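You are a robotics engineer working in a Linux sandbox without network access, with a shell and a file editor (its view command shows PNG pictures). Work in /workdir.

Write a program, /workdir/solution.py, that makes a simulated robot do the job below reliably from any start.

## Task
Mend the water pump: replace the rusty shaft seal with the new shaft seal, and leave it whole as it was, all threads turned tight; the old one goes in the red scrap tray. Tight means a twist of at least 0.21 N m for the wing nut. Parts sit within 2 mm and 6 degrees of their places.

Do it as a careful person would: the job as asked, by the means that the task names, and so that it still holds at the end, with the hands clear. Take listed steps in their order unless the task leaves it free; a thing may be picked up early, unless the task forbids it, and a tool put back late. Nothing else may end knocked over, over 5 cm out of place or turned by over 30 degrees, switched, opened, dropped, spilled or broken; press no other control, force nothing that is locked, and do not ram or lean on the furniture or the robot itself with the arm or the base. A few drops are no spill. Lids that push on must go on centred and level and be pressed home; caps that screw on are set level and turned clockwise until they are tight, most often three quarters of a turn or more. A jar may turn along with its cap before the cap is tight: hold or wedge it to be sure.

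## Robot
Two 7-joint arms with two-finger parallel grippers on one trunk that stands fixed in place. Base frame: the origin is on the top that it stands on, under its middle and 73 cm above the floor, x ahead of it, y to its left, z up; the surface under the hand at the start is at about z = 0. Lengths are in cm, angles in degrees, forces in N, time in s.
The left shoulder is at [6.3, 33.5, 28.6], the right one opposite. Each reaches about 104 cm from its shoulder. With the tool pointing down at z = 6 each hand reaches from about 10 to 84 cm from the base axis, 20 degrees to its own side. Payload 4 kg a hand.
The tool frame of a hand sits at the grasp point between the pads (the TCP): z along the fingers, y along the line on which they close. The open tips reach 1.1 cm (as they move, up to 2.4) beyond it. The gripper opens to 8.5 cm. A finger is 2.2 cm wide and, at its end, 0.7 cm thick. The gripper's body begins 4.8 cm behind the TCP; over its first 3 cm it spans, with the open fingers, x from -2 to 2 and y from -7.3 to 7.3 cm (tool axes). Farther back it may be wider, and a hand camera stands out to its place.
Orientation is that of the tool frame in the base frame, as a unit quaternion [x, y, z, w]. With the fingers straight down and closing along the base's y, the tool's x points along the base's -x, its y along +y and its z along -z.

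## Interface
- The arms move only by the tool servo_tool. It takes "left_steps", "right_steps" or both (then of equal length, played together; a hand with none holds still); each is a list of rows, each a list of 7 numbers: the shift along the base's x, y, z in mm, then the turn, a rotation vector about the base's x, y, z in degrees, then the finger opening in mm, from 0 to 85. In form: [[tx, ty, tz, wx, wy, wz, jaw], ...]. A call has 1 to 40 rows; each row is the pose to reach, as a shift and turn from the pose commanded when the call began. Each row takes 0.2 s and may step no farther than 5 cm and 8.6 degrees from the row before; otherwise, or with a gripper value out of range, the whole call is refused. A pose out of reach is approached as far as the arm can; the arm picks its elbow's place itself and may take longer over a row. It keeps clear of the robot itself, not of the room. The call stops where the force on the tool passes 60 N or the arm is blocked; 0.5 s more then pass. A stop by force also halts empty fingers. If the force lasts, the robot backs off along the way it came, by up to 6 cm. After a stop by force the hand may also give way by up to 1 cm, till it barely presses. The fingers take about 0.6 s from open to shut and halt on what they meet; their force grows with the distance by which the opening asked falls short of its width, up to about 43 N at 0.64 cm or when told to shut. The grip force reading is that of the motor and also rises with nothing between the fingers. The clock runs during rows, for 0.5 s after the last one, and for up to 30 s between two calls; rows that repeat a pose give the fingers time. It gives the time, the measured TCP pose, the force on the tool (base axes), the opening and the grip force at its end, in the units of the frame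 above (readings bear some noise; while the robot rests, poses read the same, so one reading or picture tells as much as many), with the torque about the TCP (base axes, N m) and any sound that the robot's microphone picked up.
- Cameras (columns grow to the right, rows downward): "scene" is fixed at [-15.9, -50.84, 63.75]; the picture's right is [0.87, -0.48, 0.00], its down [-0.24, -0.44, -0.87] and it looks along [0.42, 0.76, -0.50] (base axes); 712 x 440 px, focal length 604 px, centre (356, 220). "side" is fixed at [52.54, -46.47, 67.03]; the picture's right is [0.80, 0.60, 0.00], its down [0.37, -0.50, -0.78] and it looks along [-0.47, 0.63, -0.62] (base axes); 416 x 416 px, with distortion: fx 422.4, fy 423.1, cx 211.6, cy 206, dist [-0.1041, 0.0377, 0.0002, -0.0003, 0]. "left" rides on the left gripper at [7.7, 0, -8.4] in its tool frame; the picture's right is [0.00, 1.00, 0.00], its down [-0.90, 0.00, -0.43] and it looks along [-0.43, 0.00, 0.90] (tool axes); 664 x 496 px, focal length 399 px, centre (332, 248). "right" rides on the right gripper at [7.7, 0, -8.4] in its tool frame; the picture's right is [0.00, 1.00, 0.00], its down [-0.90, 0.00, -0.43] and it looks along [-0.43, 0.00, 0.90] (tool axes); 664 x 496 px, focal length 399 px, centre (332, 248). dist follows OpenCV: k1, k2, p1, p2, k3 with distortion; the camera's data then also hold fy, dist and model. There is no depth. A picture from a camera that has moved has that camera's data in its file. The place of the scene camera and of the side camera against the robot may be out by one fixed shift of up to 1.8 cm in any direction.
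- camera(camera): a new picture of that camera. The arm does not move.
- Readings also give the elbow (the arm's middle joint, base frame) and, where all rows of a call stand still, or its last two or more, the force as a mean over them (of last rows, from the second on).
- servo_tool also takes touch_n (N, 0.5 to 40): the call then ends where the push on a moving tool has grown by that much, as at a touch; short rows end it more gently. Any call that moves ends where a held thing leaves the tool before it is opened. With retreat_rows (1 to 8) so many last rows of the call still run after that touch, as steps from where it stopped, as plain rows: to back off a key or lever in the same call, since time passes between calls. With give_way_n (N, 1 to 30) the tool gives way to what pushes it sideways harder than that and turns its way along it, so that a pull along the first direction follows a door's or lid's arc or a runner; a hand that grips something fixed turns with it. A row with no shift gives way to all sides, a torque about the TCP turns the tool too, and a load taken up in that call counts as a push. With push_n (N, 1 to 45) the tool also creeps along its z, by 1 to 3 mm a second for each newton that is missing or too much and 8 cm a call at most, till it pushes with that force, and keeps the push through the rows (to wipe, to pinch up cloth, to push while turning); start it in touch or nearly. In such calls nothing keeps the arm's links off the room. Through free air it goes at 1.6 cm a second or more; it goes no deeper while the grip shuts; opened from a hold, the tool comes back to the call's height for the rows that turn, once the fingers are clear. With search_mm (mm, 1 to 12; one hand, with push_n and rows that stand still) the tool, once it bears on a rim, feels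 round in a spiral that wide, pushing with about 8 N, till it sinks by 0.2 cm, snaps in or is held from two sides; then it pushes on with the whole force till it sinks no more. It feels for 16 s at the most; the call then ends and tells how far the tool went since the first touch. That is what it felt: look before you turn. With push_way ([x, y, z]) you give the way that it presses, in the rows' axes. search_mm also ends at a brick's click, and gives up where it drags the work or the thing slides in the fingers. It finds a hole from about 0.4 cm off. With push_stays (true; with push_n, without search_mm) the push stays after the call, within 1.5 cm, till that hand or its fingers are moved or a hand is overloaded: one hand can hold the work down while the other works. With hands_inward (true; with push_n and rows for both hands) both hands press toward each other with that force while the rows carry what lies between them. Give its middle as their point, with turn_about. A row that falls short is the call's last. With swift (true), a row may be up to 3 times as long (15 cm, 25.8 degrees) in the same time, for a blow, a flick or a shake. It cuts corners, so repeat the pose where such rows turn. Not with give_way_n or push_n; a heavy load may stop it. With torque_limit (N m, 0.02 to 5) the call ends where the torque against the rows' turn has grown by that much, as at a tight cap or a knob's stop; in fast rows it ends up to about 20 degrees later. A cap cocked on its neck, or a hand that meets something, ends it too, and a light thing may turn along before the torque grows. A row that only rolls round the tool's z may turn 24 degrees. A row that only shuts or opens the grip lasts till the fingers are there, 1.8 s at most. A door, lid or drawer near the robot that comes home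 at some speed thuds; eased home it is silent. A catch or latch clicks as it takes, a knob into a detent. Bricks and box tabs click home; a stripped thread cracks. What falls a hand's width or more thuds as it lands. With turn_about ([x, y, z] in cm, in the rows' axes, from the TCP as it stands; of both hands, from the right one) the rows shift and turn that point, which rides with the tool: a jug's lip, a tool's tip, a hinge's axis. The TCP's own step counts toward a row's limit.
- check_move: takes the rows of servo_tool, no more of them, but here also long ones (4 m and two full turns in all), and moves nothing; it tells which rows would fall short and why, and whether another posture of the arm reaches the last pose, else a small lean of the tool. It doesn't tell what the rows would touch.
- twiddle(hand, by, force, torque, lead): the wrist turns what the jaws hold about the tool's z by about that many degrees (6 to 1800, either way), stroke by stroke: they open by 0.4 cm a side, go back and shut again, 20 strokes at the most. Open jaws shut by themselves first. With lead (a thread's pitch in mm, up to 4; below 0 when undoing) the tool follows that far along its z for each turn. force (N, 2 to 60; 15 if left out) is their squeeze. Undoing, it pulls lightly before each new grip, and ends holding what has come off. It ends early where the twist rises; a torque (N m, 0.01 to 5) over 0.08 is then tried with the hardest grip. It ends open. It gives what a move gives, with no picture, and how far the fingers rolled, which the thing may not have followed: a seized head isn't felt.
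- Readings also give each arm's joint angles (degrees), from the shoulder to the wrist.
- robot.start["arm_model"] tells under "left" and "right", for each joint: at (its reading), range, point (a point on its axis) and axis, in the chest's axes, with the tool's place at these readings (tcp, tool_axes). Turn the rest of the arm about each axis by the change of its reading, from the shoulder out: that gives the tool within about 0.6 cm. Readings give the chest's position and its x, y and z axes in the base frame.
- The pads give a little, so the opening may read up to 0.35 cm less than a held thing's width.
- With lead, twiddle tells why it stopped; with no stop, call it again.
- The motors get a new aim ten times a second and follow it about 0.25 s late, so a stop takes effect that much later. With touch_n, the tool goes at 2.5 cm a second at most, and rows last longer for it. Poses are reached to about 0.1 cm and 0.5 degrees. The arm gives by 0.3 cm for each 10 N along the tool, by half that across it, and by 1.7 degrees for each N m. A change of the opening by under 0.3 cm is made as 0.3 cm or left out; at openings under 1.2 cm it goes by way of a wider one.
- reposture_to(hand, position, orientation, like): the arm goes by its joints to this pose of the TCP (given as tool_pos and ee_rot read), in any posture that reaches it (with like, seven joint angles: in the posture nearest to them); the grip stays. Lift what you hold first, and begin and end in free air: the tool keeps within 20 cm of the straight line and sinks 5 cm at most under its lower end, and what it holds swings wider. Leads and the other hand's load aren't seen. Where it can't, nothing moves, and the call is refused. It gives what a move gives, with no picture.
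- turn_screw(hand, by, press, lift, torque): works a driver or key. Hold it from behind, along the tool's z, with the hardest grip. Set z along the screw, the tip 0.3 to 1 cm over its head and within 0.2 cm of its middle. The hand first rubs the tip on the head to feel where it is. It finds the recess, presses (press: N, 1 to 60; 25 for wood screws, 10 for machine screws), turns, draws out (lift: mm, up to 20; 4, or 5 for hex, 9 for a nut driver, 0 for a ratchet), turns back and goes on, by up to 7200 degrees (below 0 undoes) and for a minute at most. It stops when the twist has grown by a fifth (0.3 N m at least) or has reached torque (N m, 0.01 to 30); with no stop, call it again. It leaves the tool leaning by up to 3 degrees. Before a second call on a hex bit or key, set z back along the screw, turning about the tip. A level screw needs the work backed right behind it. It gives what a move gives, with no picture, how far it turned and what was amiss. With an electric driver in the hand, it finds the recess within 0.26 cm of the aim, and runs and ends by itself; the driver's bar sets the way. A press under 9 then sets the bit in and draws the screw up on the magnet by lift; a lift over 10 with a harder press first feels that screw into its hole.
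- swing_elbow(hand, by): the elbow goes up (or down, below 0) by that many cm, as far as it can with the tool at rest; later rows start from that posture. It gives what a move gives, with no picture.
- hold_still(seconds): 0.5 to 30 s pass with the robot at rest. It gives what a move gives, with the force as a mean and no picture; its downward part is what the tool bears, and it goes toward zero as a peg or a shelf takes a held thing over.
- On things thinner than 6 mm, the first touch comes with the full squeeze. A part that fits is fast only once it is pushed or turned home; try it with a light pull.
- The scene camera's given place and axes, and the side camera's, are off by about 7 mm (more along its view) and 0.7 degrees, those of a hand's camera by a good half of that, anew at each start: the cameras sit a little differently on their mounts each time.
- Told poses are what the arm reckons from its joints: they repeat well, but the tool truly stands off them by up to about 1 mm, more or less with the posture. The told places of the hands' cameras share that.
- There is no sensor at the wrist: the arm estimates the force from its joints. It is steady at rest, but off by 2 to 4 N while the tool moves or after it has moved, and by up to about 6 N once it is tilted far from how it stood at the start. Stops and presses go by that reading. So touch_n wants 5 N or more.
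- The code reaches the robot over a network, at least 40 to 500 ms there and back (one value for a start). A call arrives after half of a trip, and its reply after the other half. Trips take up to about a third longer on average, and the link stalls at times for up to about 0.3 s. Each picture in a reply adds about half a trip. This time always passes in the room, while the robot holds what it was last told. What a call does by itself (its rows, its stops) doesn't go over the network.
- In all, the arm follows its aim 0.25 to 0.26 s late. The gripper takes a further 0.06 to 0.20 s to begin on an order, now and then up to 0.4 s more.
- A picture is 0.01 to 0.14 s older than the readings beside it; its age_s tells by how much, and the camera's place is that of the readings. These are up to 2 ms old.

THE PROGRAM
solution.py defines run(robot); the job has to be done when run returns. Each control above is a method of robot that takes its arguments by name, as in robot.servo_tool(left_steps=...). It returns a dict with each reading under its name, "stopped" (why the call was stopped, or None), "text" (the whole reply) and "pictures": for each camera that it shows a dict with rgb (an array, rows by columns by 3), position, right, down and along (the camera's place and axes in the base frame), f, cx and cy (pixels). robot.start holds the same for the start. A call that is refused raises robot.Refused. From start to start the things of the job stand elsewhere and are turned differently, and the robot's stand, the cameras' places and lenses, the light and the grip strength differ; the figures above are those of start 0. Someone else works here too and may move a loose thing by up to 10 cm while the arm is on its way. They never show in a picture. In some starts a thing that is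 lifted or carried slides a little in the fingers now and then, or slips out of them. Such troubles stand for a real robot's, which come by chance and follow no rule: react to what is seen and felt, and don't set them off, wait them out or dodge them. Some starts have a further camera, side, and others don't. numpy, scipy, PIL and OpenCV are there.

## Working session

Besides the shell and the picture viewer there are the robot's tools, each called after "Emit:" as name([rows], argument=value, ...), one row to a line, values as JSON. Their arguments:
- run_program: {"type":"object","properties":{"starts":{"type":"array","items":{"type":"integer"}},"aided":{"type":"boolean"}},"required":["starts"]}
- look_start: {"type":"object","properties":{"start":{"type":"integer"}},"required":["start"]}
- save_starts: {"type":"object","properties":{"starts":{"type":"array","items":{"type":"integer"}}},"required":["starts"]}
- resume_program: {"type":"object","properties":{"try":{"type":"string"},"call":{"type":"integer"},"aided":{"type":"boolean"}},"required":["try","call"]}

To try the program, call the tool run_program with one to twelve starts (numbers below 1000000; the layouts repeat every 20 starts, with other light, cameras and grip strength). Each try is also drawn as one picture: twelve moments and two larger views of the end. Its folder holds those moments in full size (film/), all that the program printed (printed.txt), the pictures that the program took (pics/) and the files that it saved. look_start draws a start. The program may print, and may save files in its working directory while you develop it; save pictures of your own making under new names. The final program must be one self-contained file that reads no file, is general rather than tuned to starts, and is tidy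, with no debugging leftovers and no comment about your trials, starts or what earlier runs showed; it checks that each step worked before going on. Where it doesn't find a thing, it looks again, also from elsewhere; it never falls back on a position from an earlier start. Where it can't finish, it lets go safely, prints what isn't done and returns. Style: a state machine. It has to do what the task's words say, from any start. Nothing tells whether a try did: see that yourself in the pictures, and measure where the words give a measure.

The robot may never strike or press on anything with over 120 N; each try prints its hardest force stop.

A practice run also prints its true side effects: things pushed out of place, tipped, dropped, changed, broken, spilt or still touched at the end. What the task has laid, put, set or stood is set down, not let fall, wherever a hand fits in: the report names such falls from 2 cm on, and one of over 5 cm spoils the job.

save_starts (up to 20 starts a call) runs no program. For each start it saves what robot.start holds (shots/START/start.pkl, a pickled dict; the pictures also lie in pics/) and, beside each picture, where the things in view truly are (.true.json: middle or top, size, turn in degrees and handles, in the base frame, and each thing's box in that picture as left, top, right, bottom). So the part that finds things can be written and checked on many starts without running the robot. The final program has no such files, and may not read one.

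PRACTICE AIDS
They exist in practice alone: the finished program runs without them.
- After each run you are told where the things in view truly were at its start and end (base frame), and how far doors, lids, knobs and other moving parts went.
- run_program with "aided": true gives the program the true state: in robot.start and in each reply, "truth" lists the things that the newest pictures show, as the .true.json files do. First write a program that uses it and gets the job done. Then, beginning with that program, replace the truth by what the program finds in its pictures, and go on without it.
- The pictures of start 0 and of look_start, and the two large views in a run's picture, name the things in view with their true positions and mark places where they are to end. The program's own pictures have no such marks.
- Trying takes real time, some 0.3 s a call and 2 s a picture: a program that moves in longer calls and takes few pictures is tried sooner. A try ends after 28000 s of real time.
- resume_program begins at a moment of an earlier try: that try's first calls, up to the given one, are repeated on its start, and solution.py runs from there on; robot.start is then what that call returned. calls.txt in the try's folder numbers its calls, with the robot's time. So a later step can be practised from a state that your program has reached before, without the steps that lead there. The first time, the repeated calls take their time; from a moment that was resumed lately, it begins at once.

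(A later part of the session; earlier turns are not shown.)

```bash
cd /workdir && cat src/c_view.py src/b_shapes.py
```

```text
# -------------------------------------------------------------------- vision

CAMERA_MOUNT = Pose((7.68, 0, -8.42), turn("y", -25.47) @ turn("z", 90))
RAY_STEPS = np.r_[np.geomspace(0.06, 4, 26), np.arange(4.8, 22, 0.8)]
CELL = 0.25
MAP = np.moveaxis(np.mgrid[-20:70:CELL, -60:60:CELL], 0, -1)

# How far a fit may move a thing: along x, y, z in cm, about them in degrees.
ON_LEVEL = (1, 1, 0.02, 0.2, 0.2, 15)
GRIPPED = (0.2, 0.1, 0.02, 0.3, 0.3, 4)
SLID = (0.5, 0.1, 0.5, 5, 10, 5)
FREE = (1, 1, 1, 15, 15, 15)
LENS_DOUBT = (0.2, 0.2, 0.4, 0.3, 0.3, 0.3)


def sample(image, pixels):
    """Bilinear values of an image at an (n, m, 2) array of pixels."""
    return cv2.remap(image, pixels.astype(np.float32), None, cv2.INTER_LINEAR,
                     borderMode=cv2.BORDER_CONSTANT)


def disc(radius):
    size = 2 * int(round(radius)) + 1
    return cv2.getStructuringElement(cv2.MORPH_ELLIPSE, (size, size))


def tip_reach(width):
    """How far the finger tips stand beyond the TCP at an opening."""
    return float(np.interp(width, [0, 3, 4.5, 6, 8.5], [2.4, 2.35, 2.15, 1.9, 1.1]))


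def finger_shape(width):
    """The fingers and their links in the tool frame, as they block the view."""
    w, tip = width / 2, tip_reach(width)
    solids = []
    for frame in (Pose(), Pose(R=turn("z", 180))):
        solids += [Solid(box(-1.15, 1.15, w, w + 0.8), tip - 3.9, tip + 0.05, frame),
                   Solid(box(-0.8, 0.8, w, w + 1.6), tip - 5, tip - 0.9, frame),
                   Solid(box(-1.4, 1.4, w + 0.3, w + 3), -4.5, tip - 3.7, frame),
                   Solid(box(-2.0, 2.0, w + 1.5, w + 4.5), -5.5, tip - 4.6, frame)]
    return Shape(*solids)


class Lens:
    """What is known of a hand camera: its true place and how it shows the bench."""

    def __init__(self):
        self.error = Pose()
        self.offset = np.zeros(3)
        self.calibrated = False
        self.bench = None


class View:
    """A picture of a hand camera, with the place it was taken from."""

    def __init__(self, picture, tcp, width, lens):
        self.rgb = cv2.GaussianBlur(np.asarray(picture["rgb"], np.float32), (0, 0), 0.8)
        self.size = np.array(self.rgb.shape[1::-1])
        self.f = picture["f"]
        self.centre = np.array([picture["cx"], picture["cy"]]) - 0.5
        axes = np.c_[picture["right"], picture["down"], picture["along"]]
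        self.told = Pose(picture["position"], Rotation.from_matrix(axes).as_matrix())
        self.offset = (self.told @ CAMERA_MOUNT.inverse()).t - tcp
        self.lens = lens
        r, g, b = np.moveaxis(np.log(self.rgb + 2), -1, 0)
        self.colour = np.dstack([r - g, g - b, g])
        gx, gy = (cv2.Sobel(self.rgb, -1, i, 1 - i, scale=1 / 8) for i in (1, 0))
        xx, xy, yy = (gx * gx).mean(2), (gx * gy).mean(2), (gy * gy).mean(2)
        floor = (1.2 + 0.02 * self.rgb.mean(2)) ** 2
        self.grain = np.dstack([xx - yy, 2 * xy]) / (xx + yy + floor)[..., None]
        fingers = self.silhouette([(finger_shape(width), self.tool)])
        self.field = 1 - cv2.dilate(fingers, disc(3 if lens.calibrated else 18))
        if lens.bench is None:
            ahead = np.moveaxis(np.mgrid[10:32, -35:35, 0:1], 0, -1)[:, :, 0]
            pixels = self.project(ahead)
            lens.bench = np.median(sample(self.colour, pixels)[sample(self.field, pixels) > 0], 0)

    @property
    def pose(self):
        return self.told.shifted(-self.lens.offset) @ self.lens.error

    @property
    def tool(self):
        return self.told.shifted(-self.lens.offset) @ CAMERA_MOUNT.inverse()

    def project(self, points):
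        p = self.pose.local(points)
        return self.centre + self.f * p[..., :2] / np.maximum(p[..., 2:], 0.5)

    def scale_at(self, point):
        """Pixels per cm."""
        return self.f / max(self.pose.local(point)[2], 5.0)

    def on_plane(self, pixels, z):
        """Where the rays through the pixels meet the level plane at z."""
        pose, flat = self.pose, (np.asarray(pixels, float) - self.centre) / self.f
        rays = flat @ pose.R[:, :2].T + pose.R[:, 2]
        return pose.t + rays * (z - pose.t[2]) / np.minimum(rays[..., 2:], -1e-3)

    def from_above(self, mask, z):
        """A mask of the picture, laid out on the map at height z."""
        points = np.dstack([MAP, np.full(MAP.shape[:2], z)])
        return sample(mask.astype(np.float32), self.project(points).clip(-9, 9999))

    def tinted(self, tint):
        """Mask of the pixels of a colour."""
        red, yellow, light = np.moveaxis(self.colour - self.lens.bench, -1, 0)
        tests = {
            "bench": lambda: (abs(red) < 0.07) & (abs(yellow) < 0.07) & (abs(light + 0.2) < 0.5),
            "white": lambda: (light - 3 * yellow > 0.35) & (abs(red) < 0.12) & (light > -0.1),
            "black": lambda: (light < -0.7) & (abs(red + 0.05) < 0.18) & (abs(yellow + 0.08) < 0.2),
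            "deep black": lambda: light < -2.0,
            "glint": lambda: (light > 0.2) & (self.rgb[..., 0] > 0.9 * self.rgb[..., 0].max()),
            "green": lambda: red < -0.45,
            "brass": lambda: (yellow > 0.2) & (red > -0.15) & (red < np.maximum(0.6 * yellow, 2 * yellow - 0.7)),
            "rust": lambda: (red > 0.2) & (yellow > 0.15 * red) & (yellow < 1.3 * red),
            "red": lambda: (red > 0.45) & (yellow < 0.15 * red),
        }
        return tests[tint]() * self.field

    def silhouette(self, bodies, tint=None):
        """Mask of the pixels that the bodies cover, or only those that may show a tint."""
        mask = np.zeros(self.size[::-1], np.uint8)
        for shape, pose in bodies:
            for solid in shape.solids:
                wanted = tint is None or solid.tint in (tint, "print")
                if wanted or solid.tint == "steel":
                    pixels = (self.project(pose(solid.corners)) * 16).round().astype(np.int32)
                    cv2.fillConvexPoly(mask, cv2.convexHull(pixels), int(wanted), shift=4)
        return mask

    def evidence(self, tint, others):
        """For each pixel: 1 if no other body explains its tint, -1 if it shows open ground, else 0."""
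        known = cv2.dilate(self.silhouette(others), disc(2))
        found = self.tinted(tint) > cv2.dilate(self.silhouette(others, tint), disc(4))
        if tint == "black":
            # In front of other bodies, only its deep black wall tells rubber from shadow.
            wall = cv2.erode(found * self.tinted("deep black"), disc(1))
            found &= (known == 0) | (cv2.dilate(wall, disc(9)) > 0)
        return np.where(found, 1, -1.0 * (self.field > known)).astype(np.float32)

    def sees(self, points, bodies):
        """Which points are in the picture, hidden by neither a finger nor a body."""
        pixels = self.project(points)
        seen = ((pixels > 4) & (pixels < self.size - 5)).all(1)
        seen[seen] = self.field[tuple(pixels[seen].round().astype(int).T[::-1])] > 0
        seen[seen] = in_sight(self.pose.t, points[seen], bodies)
        return seen

    def covers(self, kind, pose, others, share=0.75):
        """Whether that share of such a thing would be in sight at that pose."""
        return self.sees(pose(kind.cloud), others).mean() > share

    def visible_edges(self, bodies, others):
        """The bodies' edge points in sight, with their pixels and normals."""
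        points = np.vstack([pose(shape.points) for shape, pose in bodies])
        tangents = np.vstack([shape.tangents @ pose.R.T for shape, pose in bodies])
        seen = self.sees(points, [*bodies, *others])
        pixels = self.project(points[seen])
        along = unit(self.project(points[seen] + 0.01 * tangents[seen]) - pixels)
        return points[seen], pixels, along[:, ::-1] * [1, -1]

    def agreement(self, pixels, normals):
        """From -1 to 1: how clearly an edge with that normal runs through each pixel."""
        x, y = normals.T
        return (sample(self.grain, pixels) * np.c_[x * x - y * y, 2 * x * y]).sum(-1)

    def best_shift(self, pixels, normals, span):
        """The shift, within span pixels, that lays the edges best on the picture's."""
        if len(pixels) < 12:
            return np.zeros(2), 0.0
        steps = 1.5 * np.arange(-int(span / 1.5), int(span / 1.5) + 1)
        shifts = np.stack(np.meshgrid(steps, steps), -1).reshape(-1, 1, 2)
        every = len(pixels) // 400 + 1
        merit = self.agreement(shifts + pixels[::every], normals[::every]).mean(1)
        return shifts[merit.argmax(), 0], float(merit.max())

    def nearest_edges(self, pixels, normals, reach):
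        """The edge of the picture next to each pixel along its normal, and its weight."""
        steps = np.arange(-reach - 1, reach + 1.1, 0.5)
        profile = sample(self.rgb, pixels[:, None] + normals[:, None] * steps[:, None])
        slope = np.linalg.norm(profile[:, 2:] - profile[:, :-2], axis=2)
        before, here, after = slope[:, :-2], slope[:, 1:-1], slope[:, 2:]
        steps = steps[2:-2]
        merit = (here >= before) * (here >= after) * here / (here + 12)
        best = (np.arange(len(pixels)), (merit * np.exp(-(steps / reach) ** 2)).argmax(1))
        bend = np.maximum(2 * here[best] - before[best] - after[best], 1e-3)
        offset = steps[best[1]] + np.clip(0.25 * (after[best] - before[best]) / bend, -0.5, 0.5)
        found = pixels + normals * offset[:, None]
        return found, self.agreement(found[None], normals)[0].clip(0, 1) * (merit[best] > 0)

    def edge_score(self, bodies, others=(), span=0.0):
        """From 0 to 1: how well the bodies' edges show, up to span cm aside."""
        _, pixels, normals = self.visible_edges(bodies, others)
        return self.best_shift(pixels, normals, span * self.scale_at(bodies[0][1].t))[1]

    def tint_score(self, kind, pose, others):
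        """Up to 1: how well the thing's colour fills its outline and ends there."""
        inside, tinted = self.silhouette([(kind.shape, pose)], kind.tint), self.tinted(kind.tint)
        if kind.tint == "brass":
            tinted |= self.tinted("glint")
        pixels = np.argwhere(inside)
        pixels = pixels[::len(pixels) // 200 + 1]
        top = pose(kind.shape.corners)[:, 2].max()
        seen = pixels[self.sees(self.on_plane(pixels[:, ::-1], top), others)]
        if len(seen) < 0.25 * len(pixels) + 5:
            return 0.0
        around = cv2.dilate(inside, disc(0.5 * self.scale_at(pose.t))) * self.field
        around = around > cv2.dilate(inside | self.silhouette(others), disc(1))
        return tinted[tuple(seen.T)].mean() - tinted[around].sum() / (around.sum() + 20)

    def score(self, kind, pose, others):
        """Up to 1: how well the picture shows such a thing at that pose."""
        return (self.edge_score([(kind.shape, pose)], others) + self.tint_score(kind, pose, others)) / 2


def in_sight(eye, points, bodies):
    """Which points no body hides from the eye."""
    path = points[:, None] + unit(eye - points)[:, None] * RAY_STEPS[:, None]
    return (distance_to(bodies, path, 0.01) > -0.01).all(1)


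def fit(views, bodies, pivot, freedom, others=(), span=0.0, lens=None):
    """The move about the pivot that lays the bodies' edges on those of the pictures.

    They are first looked for up to span cm aside. A lens is fitted along, if given.
    """
    spread = np.r_[freedom, LENS_DOUBT if lens else ()]

    def move_for(x):
        step = x * spread
        if lens:
            lens.error = Pose(step[6:9], spin(step[9:]))
        return Pose(pivot(step[:3]), spin(pivot.R @ step[3:6])) @ Pose(-pivot.t)

    def misses(x):
        move = move_for(x)
        return np.concatenate([((view.project(move(points)) - found) * normals).sum(1)
                               for view, points, normals, found, _ in matches])

    x, ones = np.zeros(len(spread)), np.eye(len(spread))
    for reach, aside in ((5, span), (4, 0), (3, 0), (2, 0), (2, 0)):
        move, matches = move_for(x), []
        for view in views:
            points, pixels, normals = view.visible_edges([(s, move @ p) for s, p in bodies], others)
            if len(points) >= 12:
                shift, _ = view.best_shift(pixels, normals, aside * view.scale_at(points.mean(0)))
                matches.append((view, move.local(points), normals,
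                                *view.nearest_edges(pixels + shift, normals, reach)))
        if not matches:
            break
        trust = np.concatenate([match[-1] for match in matches])
        for tolerance in (50 if aside else reach, reach / 2, reach / 3):
            miss = misses(x)
            slopes = np.array([misses(x + 1e-3 * e) - miss for e in ones]) / 1e-3
            weighted = slopes * trust / (1 + (miss / tolerance) ** 2) / 4
            x = x - np.linalg.solve(weighted @ slopes.T + ones, weighted @ miss + x)
    return move_for(x)


def settle(views, kind, pose, freedom, others, span=0.0, axes=None):
    """The pose near the given one that fits the pictures best, with its score."""
    pivot = Pose(pose(kind.middle), axes)
    pose = fit(views, [(kind.shape, pose)], pivot, freedom, others, span) @ pose
    return np.mean([view.score(kind, pose, others) for view in views]), pose


def patches(maps, heights, radius):
    """Middles of up to three patches, in maps of those heights, that are like a disc of that radius."""
    inner, outer = (np.array([cv2.filter2D(plan, -1, d / d.sum()) for plan in maps])
                    for d in (disc(radius / CELL), disc(1.8 * radius / CELL)))
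    merit, found = inner - outer, []
    while len(found) < 3 and merit.max() > 0.15:
        level, i, j = np.unravel_index(merit.argmax(), merit.shape)
        merit[:, np.linalg.norm(MAP - MAP[i, j], axis=-1) < 2 * radius] = 0
        found.append(np.r_[MAP[i, j], heights[level]])
    return found


def best(scored, count=1):
    """The best of some (score, ...) tuples."""
    return sorted(scored, key=lambda entry: -entry[0])[:count]


def overlap(view, evidence, kind, pose, span):
    """The pose, up to span cm aside, at which the outline covers most evidence, with its share."""
    middle = pose(kind.middle)
    outline = view.silhouette([(kind.shape, pose)], kind.tint)
    x, y, w, h = cv2.boundingRect(outline)
    if w * h == 0:
        return 0.0, pose
    n = int(span * view.scale_at(middle))
    window = sample(evidence, np.dstack(np.meshgrid(np.arange(x - n, x + w + n),
                                                    np.arange(y - n, y + h + n))))
    sums = cv2.matchTemplate(np.where(window, window, -0.3), outline[y:y + h, x:x + w].astype(np.float32), cv2.TM_CCORR)
    _, total, _, at = cv2.minMaxLoc(sums)
    shift = view.on_plane(view.project(middle) + at - n, middle[2]) - middle
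    return total / (outline.sum() + (window > 0).sum()), pose.shifted(shift)


def detect(view, kind, others, floor=lambda point: 0.0):
    """Poses at which the picture may show such a thing on its foot, with their scores."""
    evidence, z, found = view.evidence(kind.tint, others), kind.middle[2], []
    for spot in patches([view.from_above(evidence > 0, z)], [z], kind.blob):
        guesses = [overlap(view, evidence, kind, upright(*spot[:2], floor(spot), yaw), 0.8 * kind.blob)
                   for yaw in range(0, kind.period or 1, 12)]
        found += best(settle([view], kind, pose, ON_LEVEL, others, 0.4)
                      for share, pose in best(guesses, 5) if share > 0.12)
    return found


def sightings(views, kind, others):
    """Points, at any height, at which the pictures agree on a patch of the thing's colour."""
    evidence, heights = [view.evidence(kind.tint, others) for view in views], np.arange(kind.middle[2], 19)
    votes = [sum(view.from_above(e, z) for view, e in zip(views, evidence)).clip(0, 3) * (1 - z / 100)
             for z in heights]
    return patches(votes, heights, kind.blob)


def likeliest(views, kind, guesses, others, span):
    """The three guesses whose edges show best, up to span cm aside."""
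    scored = ((sum(view.edge_score([(kind.shape, pose)], others, span) for view in views), pose)
              for pose in guesses)
    return [pose for _, pose in best(scored, 3)]


def refine(views, kind, guesses, others, span):
    """Fits the guesses, then poses like the best fit: turned about its axis, upside down, or nudged."""
    found = [settle(views, kind, pose, FREE, others, span) for pose in guesses]

    def rivals(rotations, enough):
        return [pose @ Pose(kind.middle, rotation) @ Pose(-kind.middle)
                for score, pose in best(found) if SURE - 0.2 < score < enough for rotation in rotations]

    for flip, span in ((0, 0.1), (180, 0.3 * kind.blob), (0, 0.1)):
        turns = [turn("z", yaw) @ turn("x", flip) for yaw in range(0, kind.period or 1, 10)]
        found += [settle(views, kind, pose, FREE, others, span)
                  for pose in likeliest(views, kind, rivals(turns, 1), others, span)]
    for nudge in np.random.default_rng(0).normal(0, 18, (int(40 / kind.blob), 3)):
        found += [settle(views, kind, pose, FREE, others, 0.4) for pose in rivals([spin(nudge)], SURE + 0.15)]
    return found


def locate(views, kind, point, others):
    """Poses, turned any way, at which the pictures may show the thing near the point, with their scores."""
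    evidence = [view.evidence(kind.tint, others) for view in views]
    eyes = np.array([view.pose.t for view in views])

    def placed(rotation):
        pose = Pose(point - rotation @ kind.middle, rotation)
        shares, poses = zip(*(overlap(view, e, kind, pose, 0.8 + 0.4 * kind.blob) for view, e in zip(views, evidence)))
        rays = unit([p(kind.middle) for p in poses] - eyes)
        across = np.eye(3) - rays[:, :, None] * rays[:, None]
        shift = np.linalg.solve(across.sum(0) + 1e-3 * np.eye(3), np.einsum("nij,nj->i", across, eyes - point))
        pose = pose.shifted(shift)
        return np.mean(shares), pose.raised(max(-kind.lowest(pose), 0))

    guesses = []
    for lean in range(0, 181 if kind.period else 91, 18):
        ways = np.linspace(0, 360, 1 + int(18 * np.sin(np.radians(lean))), endpoint=False)
        guesses += best((placed(turn("z", way) @ turn("y", lean) @ turn("z", yaw))
                         for way in ways for yaw in range(0, kind.period or 1, 20)), 3)
    return refine(views, kind, [pose for share, pose in best(guesses, 20) if share > 0.08], others, 0.3)


def find_leaflet(views):
    """Pose of the sheet that covers most white and least bench, or None."""
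    maps = [view.tinted("white").astype(np.float32) - view.tinted("bench") for view in views]

    def cost(x):
        sheet = [(LEAFLET, upright(x[0], x[1], 0, x[2]))]
        return -sum(float(m[v.silhouette(sheet, "print") > 0].sum()) for v, m in zip(views, maps))

    first = min(np.mgrid[24:60:6, -32:33:8, -30:31:30].reshape(3, -1).T, key=cost)
    simplex = first + np.vstack([np.zeros(3), np.diag([3, 4, 12])])
    result = minimize(cost, first, method="Nelder-Mead",
                      options={"initial_simplex": simplex, "xatol": 0.1, "fatol": 20})
    return upright(*result.x[:2], 0, result.x[2]) if result.fun < -1500 else None


# ------------------------------------------------------- shapes of the things
# The pump's frame: z along the shaft, the studs on y, the outlet toward -x.
# A part's frame lies in the middle of its foot and is turned like the pump's.

ALONG_X = np.array([[0.0, 0, 1], [1, 0, 0], [0, 1, 0]])
STUDS = (-5.6, 5.6)
STUD_TOP, SHAFT_TOP = 15.8, 14.0
SEAL_SEAT, IMPELLER_SEAT, COVER_SEAT, NUT_SEAT = 10.7, 12.2, 10.4, 14.1
PLATE_TOP, TRAY_FLOOR = 0.6, 0.4
WING = [(0.82, 0.12), (1.6, 1.1), (1.45, 1.9), (1.03, 1.9), (0.48, 0.8)]
VANE = [(1.02, 0.51), (1.16, 1.3), (0.99, 2.06), (0.54, 2.78)]

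PLATE = Solid(box(-7, 7, -7, 7), 0, PLATE_TOP)
PUMP = Shape(
    PLATE,
    *[Solid(0.47, 1.12, 1.13, Pose((x, y, 0))) for x in (-5.8, 5.8) for y in (-5.8, 5.8)],
    Solid(5.2, PLATE_TOP, 7.8, tint="black", traced=False),
    Solid(4.7, 2.0, 7.8, tint="green", traced=False),
    Solid(box(-7.6, -3, -2.7, 2.7), 2, 6.5, tint="black", traced=False),
    Solid(4.2, 7.8, 9.6, tint="green", traced=False),
    Solid(4.4, 9.6, COVER_SEAT, tint="green"),
    Solid(box(-1.1, 1.1, -6.6, 6.6), 9.5, COVER_SEAT + 0.05, tint="green", traced=False),
    Solid(3.52, COVER_SEAT, SEAL_SEAT, tint="steel"),
    Solid(0.5, SEAL_SEAT, SHAFT_TOP - 0.15, traced=False),
    Solid(0.41, SHAFT_TOP - 1, SHAFT_TOP),
    *[Solid(0.3, COVER_SEAT, STUD_TOP - 0.2, Pose((0, y, 0)), traced=False) for y in STUDS],
    *[Solid(0.2, STUD_TOP - 1, STUD_TOP, Pose((0, y, 0))) for y in STUDS])
COVER = Shape(
    Solid(4.2, 0, 3.3, tint="green"),
    Solid(3.6, 0, 0.005),
    Solid(4.0, 3.0, 3.78, tint="green"),
    Solid(1.7, 3.7, 5.8, tint="green", traced=False),
    Solid(1.61, 5.99, 6.0, bore=1.23, tint="brass"),
    Solid(1.18, -6.6, -3, Pose((0, 0, 1.7), ALONG_X), tint="green"),
    Solid(box(-0.3, 0.3, -5, 5), 0, 3, tint="green", traced=False),
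    *[Solid(0.84, 0, 3.7, Pose((0, y, 0)), bore=0.36, tint="green") for y in STUDS])
NUT = Shape(
    Solid(0.75, 0, 0.93, bore=0.33, tint="brass"),
    *[Solid(WING, -0.16, 0.16, Pose(R=turn("z", a) @ ALONG_X), tint="brass") for a in (0, 180)])
IMPELLER = Shape(
    Solid(2.9, 0, 0.25, bore=0.55, tint="brass"),
    Solid(1.1, 0.1, 1.9, bore=0.55, tint="brass"),
    *[Solid(bar(VANE[i], VANE[i + 1], 0.15), 0.25, 0.9 - 0.08 * i, Pose(R=turn("z", a)), tint="brass")
      for i in range(3) for a in range(0, 360, 60)])
NEW_SEAL = Shape(Solid(1.26, 0, 1.5, bore=0.58, tint="black"))
OLD_SEAL = Shape(Solid(1.26, 0, 1.5, bore=0.58, tint="rust"))
WHOLE_PUMP = Shape(*PUMP.solids,
                   *[s.moved(Pose(UP * COVER_SEAT)) for s in COVER.solids],
                   *[s.moved(Pose((0, y, NUT_SEAT))) for s in NUT.solids for y in STUDS])
TRAY = Shape(Solid(box(-6.3, 6.3, -4.8, 4.8), 0, TRAY_FLOOR, tint="red", traced=False),
             *[Solid(box(x - 0.15, x + 0.15, -4.7, 4.7), 0, 3, tint="red") for x in (-6.35, 6.35)],
             *[Solid(box(-6.2, 6.2, y - 0.15, y + 0.15), 0, 3, tint="red") for y in (-4.85, 4.85)])
LEAFLET = Shape(Solid(box(-0.05, 0, -21, 21), 0, 29.7, Pose(R=turn("y", 27)), tint="print"),
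                Solid([(0.2, 0), (19.3, 0), (13.4, 26)], -20.9, 20.9, Pose(R=turn("x", 90)), traced=False))


class Kind:
    """How a kind of thing looks and where the fingers can take it.

    middle:   height of its middle over its foot
    blob:     radius of its patch of colour, seen from above
    period:   the turn after which it looks the same again (0 if it is round)
    step:     the turn from one way of gripping it to the next
    sway:     the greatest lean at which it may be let go
    handles:  for each place that the pads can close on, the usual one first: its middle, its width
              along x, y and z (0 where they can't), and how far below the middle the finger tips go
    """

    def __init__(self, shape, tint, middle, blob, period, step=0.0, sway=0.0, handles=()):
        self.shape, self.tint, self.middle, self.blob = shape, tint, UP * middle, blob
        self.period, self.step, self.sway, self.handles = period, step, sway, handles
        self.radius = np.hypot(*shape.corners.T[:2]).max()
        corners = shape.corners[::len(shape.corners) // 30 | 1] - self.middle
        self.cloud = self.middle + np.vstack([corners * scale for scale in (0.95, 0.65, 0.35)])

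    def lowest(self, pose):
        return pose(self.shape.corners)[:, 2].min()

    def grounded(self, rotation):
        """The pose in which it touches level ground when it is turned like that."""
        pose = Pose(-rotation @ self.middle, rotation)
        return pose.raised(-self.lowest(pose))


SEAL_HANDLE = ((0, 0, 0.8), (2.57, 2.57, 1.5), 0.55)
KINDS = {
    "pump": Kind(WHOLE_PUMP, "green", middle=12.0, blob=4.6, period=360),
    "tray": Kind(TRAY, "red", middle=1.5, blob=5.5, period=180),
    "nut": Kind(NUT, "brass", middle=0.8, blob=0.9, period=180, step=30, sway=36,
                handles=[((0, 0, 1.1), (0, 3.2, 0), 0.8), ((0, 0, 0.55), (1.5, 3.2, 2.6), 0.35)]),
    "cover": Kind(COVER, "green", middle=2.0, blob=4.2, period=360, step=22.5, sway=45,
                  handles=[((0, 0, 5.1), (3.4, 3.4, 0), 0.9), ((-5.8, 0, 1.7), (0, 2.4, 2.4), 0.8),
                           *[((0, 1.04 * y, 1.85), (1.7, 0, 3.7), 0.8) for y in STUDS]]),
    "impeller": Kind(IMPELLER, "brass", middle=0.6, blob=2.9, period=60, step=22.5, sway=63,
                     handles=[((0, 0, 1.5), (2.2, 2.2, 0), 0.5), ((0, 0, 0.2), (5.8, 5.8, 0), 0.9)]),
    "old seal": Kind(OLD_SEAL, "rust", middle=0.75, blob=1.3, period=0, step=7.5, sway=180, handles=[SEAL_HANDLE]),
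    "new seal": Kind(NEW_SEAL, "black", middle=0.75, blob=1.3, period=0, step=7.5, sway=45, handles=[SEAL_HANDLE]),
}
```

```bash
cd /workdir && cat src/d_arm.py && cat drops.py && cat x_drop.py && ls runs | tail -15
```

```text
# ---------------------------------------------------------------------- arms

SHOULDER_HEIGHT, UPPER_ARM, FOREARM, HAND = 28.6, 42.1, 31.4, 30.95
WIDE_OPEN = 8.5
SLACK = 1.3
STRIDE = 3.2
FINGER_BALLS = 24


class Setback(Exception):
    """A step did not work; the job goes on from where things now are."""


class Stuck(Exception):
    """The job cannot be finished."""


def tool_pose(point, yaw, tilt=0.0):
    """The fingers pointing down, leant by tilt about the line on which they close."""
    return Pose(point, turn("z", yaw) @ turn("y", 180 + tilt))


def parts(path):
    """The path in equal pieces that each fit into one call."""
    return np.array_split(np.array(path, object), len(path) // 21 + 1)


def hand_balls(width):
    """Balls (x, y, z, radius) in the tool frame that hold the hand; those of the fingers first."""
    w, tip = width / 2, tip_reach(width - SLACK)
    finger = [(1.08, w, tip, 0), (1.08, w + 0.7, tip, 0), (0.7, w + 0.35, tip - 0.4, 0.4),
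              (0.55, w + 0.7, tip - 1.5, 0.7), (0.4, w + 0.9, tip - 3.0, 0.9), (0.4, w + 1.85, -2.8, 1.6),
              (0.3, 0.6 * w + 3.1, -4.7, 2.0), (0.3, 4.8, -7, 2.2)]
    fingers = [(a * x, b * y, z, r) for x, y, z, r in finger for a in (1, -1) for b in (1, -1)]
    barrel = [(0, 0, -z, 4) for z in np.arange(10.5, 25, 2)] + [(0, 0, -27, 4.8), (0, 0, -HAND, 5.6)]
    plug = [*product([-4.4], (-0.7, 0.7), (-9.1, -10.9), [1.15]), *product([-5.4], (-1.6, 1.6), (-8.2, -11.8), [0.1])]
    cameras = [(8.2, 0, -9.75, 1.5), (7.2, 0, -10.2, 1.4), (8.4, 0, -11.5, 1.6), (4.9, 0, -11.9, 1.1),
               *[(6.2, y, -15.3, 1.75) for y in np.linspace(-3.4, 3.4, 5)]]
    return np.array(fingers + barrel + plug + cameras)


class Arm:
    """One arm. Its pose and jaw are those last commanded; lengths are in cm."""

    def __init__(self, robot, side):
        self.robot, self.side = robot, side
        self.sign = 1 if side == "right" else -1
        self.shoulder = np.array([6.2, -33.2 * self.sign, SHOULDER_HEIGHT])
        self.lens = Lens()
        self.reply = robot.start
        self.pose, self.jaw = self.measured, min(self.width, WIDE_OPEN)
        self.load_width = 0.0
        self.trail = []

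    def reading(self, name):
        return self.reply[f"{self.side}_{name}"]

    @property
    def measured(self):
        return Pose(self.reading("tool_pos"), Rotation.from_quat(self.reading("ee_rot")).as_matrix())

    @property
    def width(self):
        return self.reading("width")

    @property
    def squeeze(self):
        return self.reading("grasp_force")

    def posture(self, tool):
        """Angles of trunk, shoulder, elbow and the three of the wrist, with the elbow on top."""
        wrist = tool((0, 0, -HAND)) - self.shoulder
        cos = np.clip((wrist @ wrist - UPPER_ARM ** 2 - FOREARM ** 2) / (2 * UPPER_ARM * FOREARM), -1, 1)
        elbow = np.degrees(np.arccos(cos))
        shoulder = (heading((wrist[2], np.hypot(*wrist[:2])))
                    - heading((UPPER_ARM + FOREARM * cos, FOREARM * np.sqrt(1 - cos ** 2))))
        m = turn("y", -shoulder - elbow) @ turn("z", -heading(wrist)) @ tool.R @ turn("z", 180)
        return np.array([heading(wrist), shoulder, elbow,
                         heading(m[:, 2]), Pose(R=m).lean, heading((-m[2, 0], m[2, 1]))])

    def reaches(self, tool):
        trunk, _, elbow, twist, bend, roll = self.posture(tool)
        return abs(trunk) < 165 and 18 < elbow < 142 and abs(twist) < 110 and 12 < bend < 112 and abs(roll) < 168

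    def links(self, angles):
        """The tool's pose, the wrist and the elbow in a posture."""
        trunk, shoulder, elbow, twist, bend, roll = angles
        upper = Pose(self.shoulder, turn("z", trunk) @ turn("y", shoulder))
        fore = upper @ Pose(UP * UPPER_ARM, turn("y", elbow))
        hand = fore @ Pose(UP * FOREARM, turn("z", twist) @ turn("y", bend) @ turn("z", roll - 180))
        return hand @ Pose(UP * HAND), hand.t, fore.t

    def drawn_in(self, trunk, roll):
        """The tool's pose with the upper arm upright and the hand hanging high over the bench."""
        return self.links((trunk, 4, 79, 0, 97, roll))[0]

    def arc(self, start, end):
        """Tool poses on the straight way of the joints from start (left out) to end."""
        postures = np.linspace(self.posture(start), self.posture(end), int(self.effort(start, end) / 7.5) + 2)
        return [self.links(angles)[0] for angles in postures[1:]]

    def effort(self, start, end):
        """How far the joints have to go, the slow ones counting more."""
        return np.linalg.norm((self.posture(end) - self.posture(start)) * (2.2, 2, 1.5, 1, 1, 1))

    def look(self):
        picture = self.robot.camera(camera=self.side)["pictures"][self.side]
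        return View(picture, self.measured.t, self.width, self.lens)

    def servo(self, rows, checked=True, **options):
        """Plays rows of shift (mm), turn and opening (mm); tells whether they were stopped."""
        rows = np.array(rows, float)
        self.reply = self.robot.servo_tool(**{f"{self.side}_steps": rows.tolist()}, **options)
        self.pose = Pose(self.pose.t + rows[-1, :3] / 10, spin(rows[-1, 3:6]) @ self.pose.R)
        stopped = bool(self.reply["stopped"])
        if stopped or not checked:
            self.pose = self.measured
        elif not self.is_at(self.pose):
            self.pose = self.measured
            raise Setback(f"the {self.side} arm fell short")
        self.check_load()
        return stopped

    def check_load(self):
        if self.width < self.load_width / 3 - 0.1:
            self.load_width = 0.0
            raise Setback(f"the {self.side} hand has lost what it held")

    def is_at(self, tool):
        now = self.measured
        return np.linalg.norm(now.t - tool.t) < 0.8 and np.linalg.norm(spin_of(now.R @ tool.R.T)) < 5

    def follow(self, path, **options):
        """Goes through the poses; tells whether it was stopped on the way."""
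        for part in parts(path):
            rows = [[*10 * (p.t - self.pose.t), *spin_of(p.R @ self.pose.R.T), 10 * self.jaw] for p in part]
            if self.servo(rows, **options):
                return True
        return False

    def glide(self, *tools, step=STRIDE, **options):
        """Goes through free air, straight from pose to pose."""
        if self.follow(lines((self.pose, *tools), step), **options):
            raise Setback(f"the {self.side} arm was stopped")

    def lift(self, height):
        """Backs off upward, as far as it can."""
        self.follow(line(self.pose, self.pose.raised(height), 1.4), checked=False)

    def feel(self, z, force):
        """Goes straight up or down to height z or to a touch; tells how far short it ended."""
        start = self.pose
        self.follow(line(start, start.at_height(z), 0.35), touch_n=force)
        self.pose = start.at_height(self.pose.t[2])
        return abs(self.pose.t[2] - z)

    def find_hole(self):
        """Feels round with a light push till what the hand holds sinks."""
        if not self.follow([self.pose] * 3, checked=False, push_n=8, push_way=[0, 0, -1], search_mm=3):
            self.lift(1.5)

    def twist(self):
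        """The torque about the vertical on the resting hand, in N m."""
        readings = []
        for _ in range(3):
            self.reply = self.robot.hold_still(seconds=0.5)
            readings.append(self.reading("torque")[2])
        return np.mean(readings)

    def set_jaw(self, width):
        self.jaw, self.load_width = width, 0.0
        self.follow([self.pose] * 2)

    def roll(self, degrees, rise=0.0, jaw=None, **options):
        """Sets the jaw, if given, then turns about the vertical; tells whether it was stopped."""
        n = int(abs(degrees) / 12.1) + 1
        self.jaw = self.jaw if jaw is None else jaw
        return self.servo([[0, 0, 10 * rise * k / n, 0, 0, degrees * k / n, 10 * self.jaw]
                           for k in range(1 if jaw is None else 0, n + 1)], **options)

    def swing(self, tool):
        """Goes to the pose by its joints and ends with the elbow on top."""
        trunk, shoulder, elbow, twist, bend, roll = self.posture(tool).tolist()
        like = [self.sign * trunk, shoulder, 0.0, elbow, -self.sign * twist, bend, -self.sign * roll]
        self.reply = self.robot.reposture_to(hand=self.side, position=tool.t.tolist(), like=like,
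                                             orientation=Rotation.from_matrix(tool.R).as_quat().tolist())
        self.pose = tool
        if self.reply["stopped"] or not self.is_at(tool):
            self.pose = self.measured
            raise Setback(f"the {self.side} arm did not get there")
        self.check_load()

    def raise_elbow(self):
        """Brings the elbow back on top if it has drifted aside."""
        if abs(self.reading("joint angles")[2]) > 5:
            self.swing(self.pose)


import sys,re,glob,os
num=lambda s:[float(x) for x in re.findall(r'-?\d+\.?\d*',s)]
for d in sorted(sum((glob.glob(f'/workdir/runs/{a}') for a in sys.argv[1:]),[]),key=lambda d:num(d)):
    T=[l.strip() for l in open(d+'/printed.txt').read().split('\n') if l];o='';on=False
    for l in T:
        l=l.replace(' wing nut',' nut')
        if l.startswith('DROP'): a=num(l);o+='\n  DROP %s(%.0f,%.0f,%.0f) '%(l[5:].split('(')[0],*a[:3]);on=l[5:].split(' (')[0]
        elif not on: 
            if l.startswith('Giving'): o+='\n  '+l
        elif l.startswith('[search]'): o+='S'+l.split()[1]+' '
        elif ' relocate ' in l:
            if 'fallen' in l or 'missing' in l: o+='no '
            else: a=num(l.split('(')[1]);o+='@(%.0f,%.0f,%.1f l%.0f s%.2f%s) '%(*a[:3],a[4],a[5],' ERR%.1f tl%.0f'%(max(map(abs,a[6:9])),a[10]) if len(a)>10 and (max(map(abs,a[6:9]))>.6 or abs(a[10]-a[4])>12) else '')
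        elif l.startswith('[approach]'):
            if on in l: o+='a'
            else: o+=' => next';on=False
        elif l.startswith('[take]'): a=num(l.split('(')[1]);o+='T%s(%s %s t%.0f w%.1f) '%(l.split()[1],l.split()[4][0],l.split(' (')[0].split()[-1],180-a[4],a[5]-1.3)
        elif l.startswith('[carry]'): o+='c%s '%l.split()[-1]
        elif l.startswith('[recover]'): o+='R%s '%l.split()[-1]
        elif l.startswith('[set_down]'): o+='D(t%.0f) '%(180-num(l.split('(')[1])[4])
        elif l.startswith('[mount]'): o+='M '
        elif ' hold ' in l: o+='h%s(l%.0f/%s) '%(l.split()[2][0],num(l.split('(')[1])[4],l.split('tl')[-1] if 'tl' in l else '')
        elif re.match(r'\w+: ',l) and 'lost what' not in l: o+='!'+l[:40]+' '
        elif l.startswith('Giving'): o+=l
    print(os.path.basename(d),o.replace('Rw0.00 ','').replace('take: the fingers did not get the','miss'))
# practice drops: opens the gripper on the way; skips the threading to save time
def hook(j):
    g=np.random.default_rng(int(abs(j.arms[0].pose.t[0])*1000+abs(j.arms[1].pose.t[1])*100)+SEED);drops=Counter()
    steer=Planner.steer
    def st(p,a,tools,load):
        import sys
        f=sys._getframe(2)
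        if f.f_code.co_name=='carry' and len(tools)>1 and j.sure_hold and j.thing.state==HELD:
            key=(j.thing.name,j.scene.old_seal.state==MOUNTED)
            drops[key]+=1
            if drops[key]<=NDROP and g.random()<PDROP.get(j.thing.name.split()[-1],0):
                n=g.integers(1,len(tools)+1);steer(p,a,tools[:n],load);w=a.load_width;a.load_width=0
                print('DROP',j.thing.name,_fp(a.pose))
                a.jaw=a.width+g.uniform(.3,1.5)
                a.follow(line(a.pose,tools[min(n,len(tools)-1)],3.2)+[tools[min(n,len(tools)-1)]]*2,checked=False);a.set_jaw(0);a.load_width=w;a.check_load();tools=tools[n:] or tools[-1:]
        return steer(p,a,tools,load)
    Planner.steer=st
    def start_thread(j):
        j.thing.threaded=j.thing.tight=True;return j.choose
    if SKIP: Job.start_thread=start_thread
CFG['hook']=hook;SEED=0;NDROP=1;SKIP=True;PDROP=dict(nut=.6,cover=.4,impeller=.5,seal=.9)
027_start5
027_start6
027_start7
028_start1
028_start11
028_start13
028_start16
028_start22
028_start26
028_start30
028_start38
028_start4
028_start45
028_start8
028_start9
```

```bash
cd /workdir && python3 drops.py '028_*' | cut -c1-900
```

```text
028_start1 
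  DROP first nut (24,-13,21) S#73 @(24,-13,14.7 l2 s0.68) aT#86(l bench t0 w3.2) hF(l2/0) cw3.16 hT(l0/2) D(t2) S#99 @(24,-22,0.0 l0 s0.71)  => next
  DROP impeller (15,-11,20) S#202 @(13,-10,-0.0 l0 s0.72)  => next
  DROP new seal (30,4,18) S#245 @(41,13,1.2 l90 s0.77) aT#263(l bench t35 w2.6) hU(l90/90) cw2.46 hT(l9/171) D(t46) S#281 @(3,-13,-0.0 l0 s0.86 ERR0.1 tl180) aT#294(l pump t0 w2.7) cw2.57 hT(l0/180) M  => next
  DROP impeller (13,-10,18) S#326 @(14,-10,0.0 l0 s0.69) aT#342(l pump t0 w2.2) cw2.18 hT(l0/) M  => next
  DROP second nut (30,5,19) S#406 @(29,3,0.0 l0 s0.73) aT#421(l pump t0 w3.2) cw3.16 hT(l0/0) M 
028_start4 
  DROP first nut (24,-22,15) S#71 @(24,-22,0.0 l0 s0.73)  => next
  DROP rusty seal (18,3,21) S#187 @(18,-2,0.6 l0 s0.80) aT#228(r bench t35 w2.5) cw2.60 hT(l0/0) D(t35) aT#257(l tray t5 w2.5) cw2.39 hT(l0/0) D(t5)  => next
  DROP new seal (27,-4,20) S#289 @(34,14,1.3 l90 s0.66) aT#309(l bench t20 w2.3) hF(l90/90) cw2.83 hT(l36/144) D(t37) S#325 @(30,11,-0.0 l0 s0.89) aT#339(l pump t0 w2.5) cw2.56 hT(l0/180) M  => next
  DROP impeller (24,-7,23) S#368 @(24,-7,12.4 l179 s0.79 ERR1.8 tl0) aT#380(l bench t50 w5.8) !take: the impeller does not come off Rw5.75 aT#391(l bench t50 w5.8) !take: the impeller does not come off Rw5.80 aT#403(l bench t50 w5.8) !take: the impeller does not come off Rw5.71 aT#414(l bench t50 w5.7) !take: the impeller does not come off Rw5.67 aT#425(l bench t50 w5.7) !take: the impeller does not come off Rw5.67 aT#436(l bench t50 w5.7) !take: the impeller does not come off Rw5.75 aT#447(l bench t50 w5.8) !take: the impeller does not come off Rw5.80 aT#459(l bench t50 w5.8) !take: the impeller does not come off Rw5.75 aT#470(l bench t50 w5.8) !take: the impeller does not come off Rw5.65 aT#481(l bench t50 w5.7) !take: the impeller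 does not come off Rw5.65 aT#492(l bench t50 w5.7) !take: the impeller does not come off Rw5.67 aT#504(l bench t50 w5.7) !take: the impeller does not come of
028_start8 
  DROP first nut (24,-22,15) S#72 @(24,-22,0.0 l0 s0.73)  => next
  DROP impeller (30,-17,21) S#172 @(30,-19,-0.0 l0 s0.71)  => next
  DROP rusty seal (22,-4,20) S#199 @(32,50,1.1 l90 s0.81) aT#274(l tray t45 w2.5) hF(l90/90) cw2.72 hT(l29/143) D(t12) S#289 @(11,14,0.2 l4 s0.85 ERR0.2 tl180)  => next
  DROP impeller (27,-13,23) S#329 @(55,-25,1.9 l179 s0.83) aT#385(l bench t50 w5.8) hF(l180/180) cw5.72 cw5.72 S#395 @(56,-27,1.9 l179 s0.85) aT#439(l bench t65 w5.8) S#447 @(56,-27,1.9 l179 s0.85) aT#497(l bench t50 w5.8) hF(l179/180) cw5.76 cw5.76 hT(l100/100) D(t32) S#514 @(23,8,1.9 l179 s0.92) aT#531(l open t50 w5.8) hF(l179/180) cw5.80 hT(l99/99) D(t31) S#547 @(23,7,1.9 l178 s0.91) aT#564(l open t50 w5.8) hF(l179/180) cw5.80 hT(l99/99) D(t32) S#580 @(23,7,1.9 l179 s0.90) aT#597(l open t50 w5.8) hF(l179/179) cw5.76 hT(l99/99) D(t31) S#613 @(24,6,1.8 l179 s0.90) aT#630(l open t45 w5.8) hF(l179/179) cw5.76 hT(l108/108) D(t27) S#646 @(25,8,1.8 l178 s0.87) aT#664(l open t50 w5.8) hF(l179/180) cw5.60 hT(l99/99) D(t31) S#680 @(23,6,1.9 l179 s0.91) aT#697(l open t50 w5.8) hF(l179/179) cw5.68 hT(l99/99) D(t31) S#713 @(24,6,1.9 l178 s0.89) aT#730(l bench t50 w5.8) hF(l180/180) cw5.64 cw5.64 S
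028_start9 
  DROP first nut (28,-21,21) S#72 @(28,-21,0.0 l0 s0.72)  => next
  DROP second nut (22,3,20) S#137 @(22,3,0.0 l0 s0.72)  => next
  DROP impeller (45,17,13) S#231 @(45,15,-0.0 l0 s0.71) aT#243(l pump t0 w2.2) cw2.04 hT(l0/0) M  => next
028_start11 
  DROP first nut (20,-16,20) S#75 @(25,-21,1.9 l178 s0.79) aT#92(l open t25 w2.9) hF(l179/179) cw1.40 hT(l99/98) D(t56) S#109 @(33,4,0.0 l0 s0.74)  => next
  DROP second nut (33,11,15) S#182 @(29,4,1.1 l124 s0.75) aT#197(l open t45 w2.5) hF(l122/121) cw1.73 hT(l72/72) D(t23) S#212 @(33,13,1.2 l124 s0.76) aT#226(l bench t50 w3.2) hF(l110/111) cw2.00 cw2.00 hT(l63/58) D(t27) S#240 @(33,12,1.2 l124 s0.72) aT#256(l open t45 w3.2) hU(l124/64) cw0.84 hF(l36/29) D(t44) S#271 @(32,13,0.0 l0 s0.76)  => next
  DROP cover (11,-16,24) S#295 @(6,-24,0.0 l0 s0.84)  => next
  DROP impeller (24,-12,19) S#323 @(14,-18,-0.0 l0 s0.69)  => next
  Giving up: could not carry the cover.
028_start13 
  DROP impeller (31,-23,19) S#160 @(31,-23,-0.0 l0 s0.71)  => next
  DROP impeller (27,-18,23) S#220 @(40,-25,-0.0 l0 s0.73) aT#237(l pump t0 w2.2) cw2.03 hT(l0/0) M  => next
  DROP cover (37,1,28) S#268 no no no no no S#368 no no no no no no !scan: there is no free way Rw8.48 no no Giving up: could not find the cover anywhere.
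028_start16 
  DROP first nut (27,-23,20) S#73 @(27,-23,0.0 l0 s0.72)  => next
  DROP second nut (19,3,20) S#161 @(19,3,0.0 l0 s0.73)  => next
  DROP rusty seal (30,-10,22) S#222 S#285 !scan: the left arm fell short Rw8.51 !scan: there is no free way Rw8.51 !scan: there is no free way Rw8.51 !scan: there is no free way Rw8.51 no Giving up: could not find the rusty seal anywhere.
028_start22 
  DROP cover (27,-13,25) S#140 @(28,-13,11.6 l40 s0.84) aT#153(l bench t20 w3.4) hF(l40/40) cw3.15 hT(l1/1) D(t20) S#167 @(9,-16,-0.0 l0 s0.82)  => next
  DROP cover (12,-16,21) S#264 @(14,-16,-0.0 l0 s0.68) aT#277(l pump t0 w3.4) cw3.15 hT(l0/0) M  => next
  DROP first nut (29,-18,23) S#309 @(42,-17,1.8 l179 s0.76) aT#329(l open t35 w1.5) hF(l174/180) cw1.47 hT(l99/105) D(t40) S#345 @(23,-26,-0.0 l0 s0.72) aT#358(l pump t0 w3.2) cw3.15 hT(l0/0) M  => next
  DROP second nut (29,0,22) S#389 @(21,2,0.0 l0 s0.75) aT#402(l pump t0 w3.2) cw3.15 hT(l0/0) M 
028_start26 
  DROP cover (37,19,42) S#144 @(38,32,-0.0 l0 s0.82)  => next
  DROP impeller (38,3,37) S#175 @(39,5,-0.0 l0 s0.72)  => next
  DROP new seal (7,-18,27) S#233 @(7,-15,-0.0 l0 s0.86) aT#249(l pump t0 w2.5) cw2.47 hT(l0/0) M  => next
  DROP impeller (21,-16,27) S#286 @(29,-18,1.8 l179 s0.92) aT#303(l open t5 w5.8) hF(l148/179) cw5.78 hT(l99/131) D(t54) S#318 @(45,13,1.9 l179 s0.90) aaT#345(l bench t50 w5.8) hF(l179/180) cw5.59 hT(l63/63) D(t68) S#359 @(40,14,-0.0 l0 s0.71) aT#373(l pump t0 w2.3) cw2.05 hT(l0/0) M  => next
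  DROP cover (41,16,39) S#406 @(43,16,-0.0 l0 s0.83) aT#417(l pump t0 w3.4) cw3.38 hT(l0/0) M  => next
  DROP first nut (26,-32,8) S#448 @(21,-30,1.8 l178 s0.75) aT#464(l open t40 w2.0) hF(l176/179) cw1.41 hT(l99/96) D(t44) S#480 @(39,11,0.7 l91 s0.75) aT#493(l bench t5 w3.2) hF(l96/95) cw2.20 cw2.20 hT(l54/52) D(t38) S#505 @(41,10,0.7 l91 s0.71) aT#524(l bench t45 w3.2) hF(l91/91) cw3.04 cw3.04 cw3.04 cw3.04 cw3.04 cw3.04 cw3.04 cw3.04 cw3.04 cw3.04 cw3.04 cw3.04 cw3.04 cw3.04 cw3.04 cw3.04 cw3.04 cw3.04 cw3.04 cw3.04 cw3.04 cw3.04 cw3.04 cw3.04 cw3.04 cw3.04 Giving up: could not carry the first nut.!give_up: there is no free way 
028_start30 
  DROP first nut (29,-14,20) S#71 @(25,-23,1.1 l123 s0.76) aT#87(l open t55 w2.6) hF(l22/91) cw1.01 hT(l0/111) D(t46) S#98 @(26,-29,1.2 l124 s0.74) aT#112(l open t65 w2.6) hF(l127/126) cw1.76 hT(l63/62) D(t20) S#127 @(29,-21,0.7 l91 s0.73) aT#142(l bench t45 w3.2) hF(l44/45) cw0.84 hT(l0/1) D(t24) S#155 @(29,-22,-0.0 l0 s0.73)  => next
  DROP second nut (27,5,20) S#221 @(21,11,0.7 l88 s0.78) aT#235(l open t45 w2.6) hU(l88/90) cw0.80 S#245 @(22,11,0.8 l92 s0.76) aT#260(l open t45 w2.7) hF(l92/92) cw1.01 hT(l54/56) D(t36) S#273 @(26,7,0.7 l92 s0.74) aT#288(l bench t10 w3.2) hF(l94/89) cw1.47 cw1.47 hT(l54/50) D(t35) S#303 @(25,7,1.2 l125 s0.75) aT#325(l bench t45 w3.2) hF(l125/123) cw1.47 cw1.47 hT(l90/68) D(t27) S#338 @(14,-2,1.1 l124 s0.69) aT#353(l open t5 w3.2) hF(l91/91) cw1.55 hT(l54/54) D(t34) S#368 @(26,7,0.7 l92 s0.74) aT#385(l bench t45 w3.2) hF(l78/90) cw3.13 S#396 @(25,15,-0.0 l0 s0.73)  => next
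  DROP cover (14,-15,24) S#423 @(12,-15,-0.0 l0 s0.85)  => next
  DROP new seal (32,-1,20) S#552 @(26,2,-0.0 l0 s0.82) aT#571(l pump t5 w2.6) cw2.48 hT(l0/0) M  => next
  DROP first nut (29,-14,21) S#642 @(36,-31,0.6 l90 s0.76) aT#666(l bench t35 w3.2) !miss first  S#672 @(33,-30,0.6 l88 s0.76) aT#686(l bench t40 w3.2) S#694 @(34,-30,0.7 l92 s0.77) aT#710(l bench t45 w3.2) hF(l102/97) cw1.41 hT(l18/13) D(t39) S#727 @(22,-22,-0.0 l0 s0.73) aT#740(l pump t0 w3.2) cw3.15 hT(l0/0) M  => next
028_start38 
  DROP second nut (29,-11,21) S#132 @(39,2,0.8 l94 s0.70) aT#156(l bench t30 w3.2) hF(l65/69) cw0.84 hT(l0/3) D(t40) S#173 @(38,-2,-0.0 l0 s0.70)  => next
  DROP impeller (24,-12,21) S#268 no @(25,-1,-0.0 l0 s0.61) aT#363(l pump t0 w2.2) cw2.04 hT(l0/0) M  => next
  DROP first nut (23,-21,19) S#412 @(19,-26,0.0 l0 s0.70) aT#428(l pump t0 w3.2) cw3.16 hT(l0/0) M  => next
  DROP second nut (32,-9,19) S#457 @(36,4,0.8 l92 s0.72) aT#474(l bench t5 w3.2) hF(l90/87) cw2.24 cw2.24 hT(l63/77) D(t27) S#487 @(36,-3,0.7 l90 s0.68) aT#501(l bench t10 w3.2) hF(l97/95) cw1.99 S#511 @(30,1,0.0 l0 s0.74) aT#524(l bench t0 w1.5) cw1.76 hT(l0/1) D(t0)  => next
028_start45 
  DROP impeller (25,-10,23) S#219 @(37,-5,1.9 l178 s0.92) aT#235(l open t25 w5.8) hF(l179/179) cw5.71 hT(l108/108) D(t47) S#250 @(29,12,1.9 l179 s0.87) aT#264(l bench t50 w5.8) hF(l179/180) cw5.68 hT(l63/64) D(t66) S#280 @(31,5,-0.0 l0 s0.71) aT#295(l pump t0 w2.2) cw2.15 hT(l0/0) M  => next
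  DROP cover (16,-17,21) S#335 @(9,-23,5.9 l165 s0.84) aT#349(l open t15 w2.3) hU(l166/162) cw2.35 !carry: the left arm was stopped Rw2.23 cw2.20 hF(l81/34) D(t83) S#370 @(40,53,-0.0 l0 s0.80) aT#386(l pump t15 w3.4) cw3.13 hT(l0/0) M  => next
  DROP first nut (24,-21,21) S#418 @(27,-24,-0.0 l0 s0.70) aT#433(l pump t10 w3.2) cw3.19 hT(l1/0) M  => next
```

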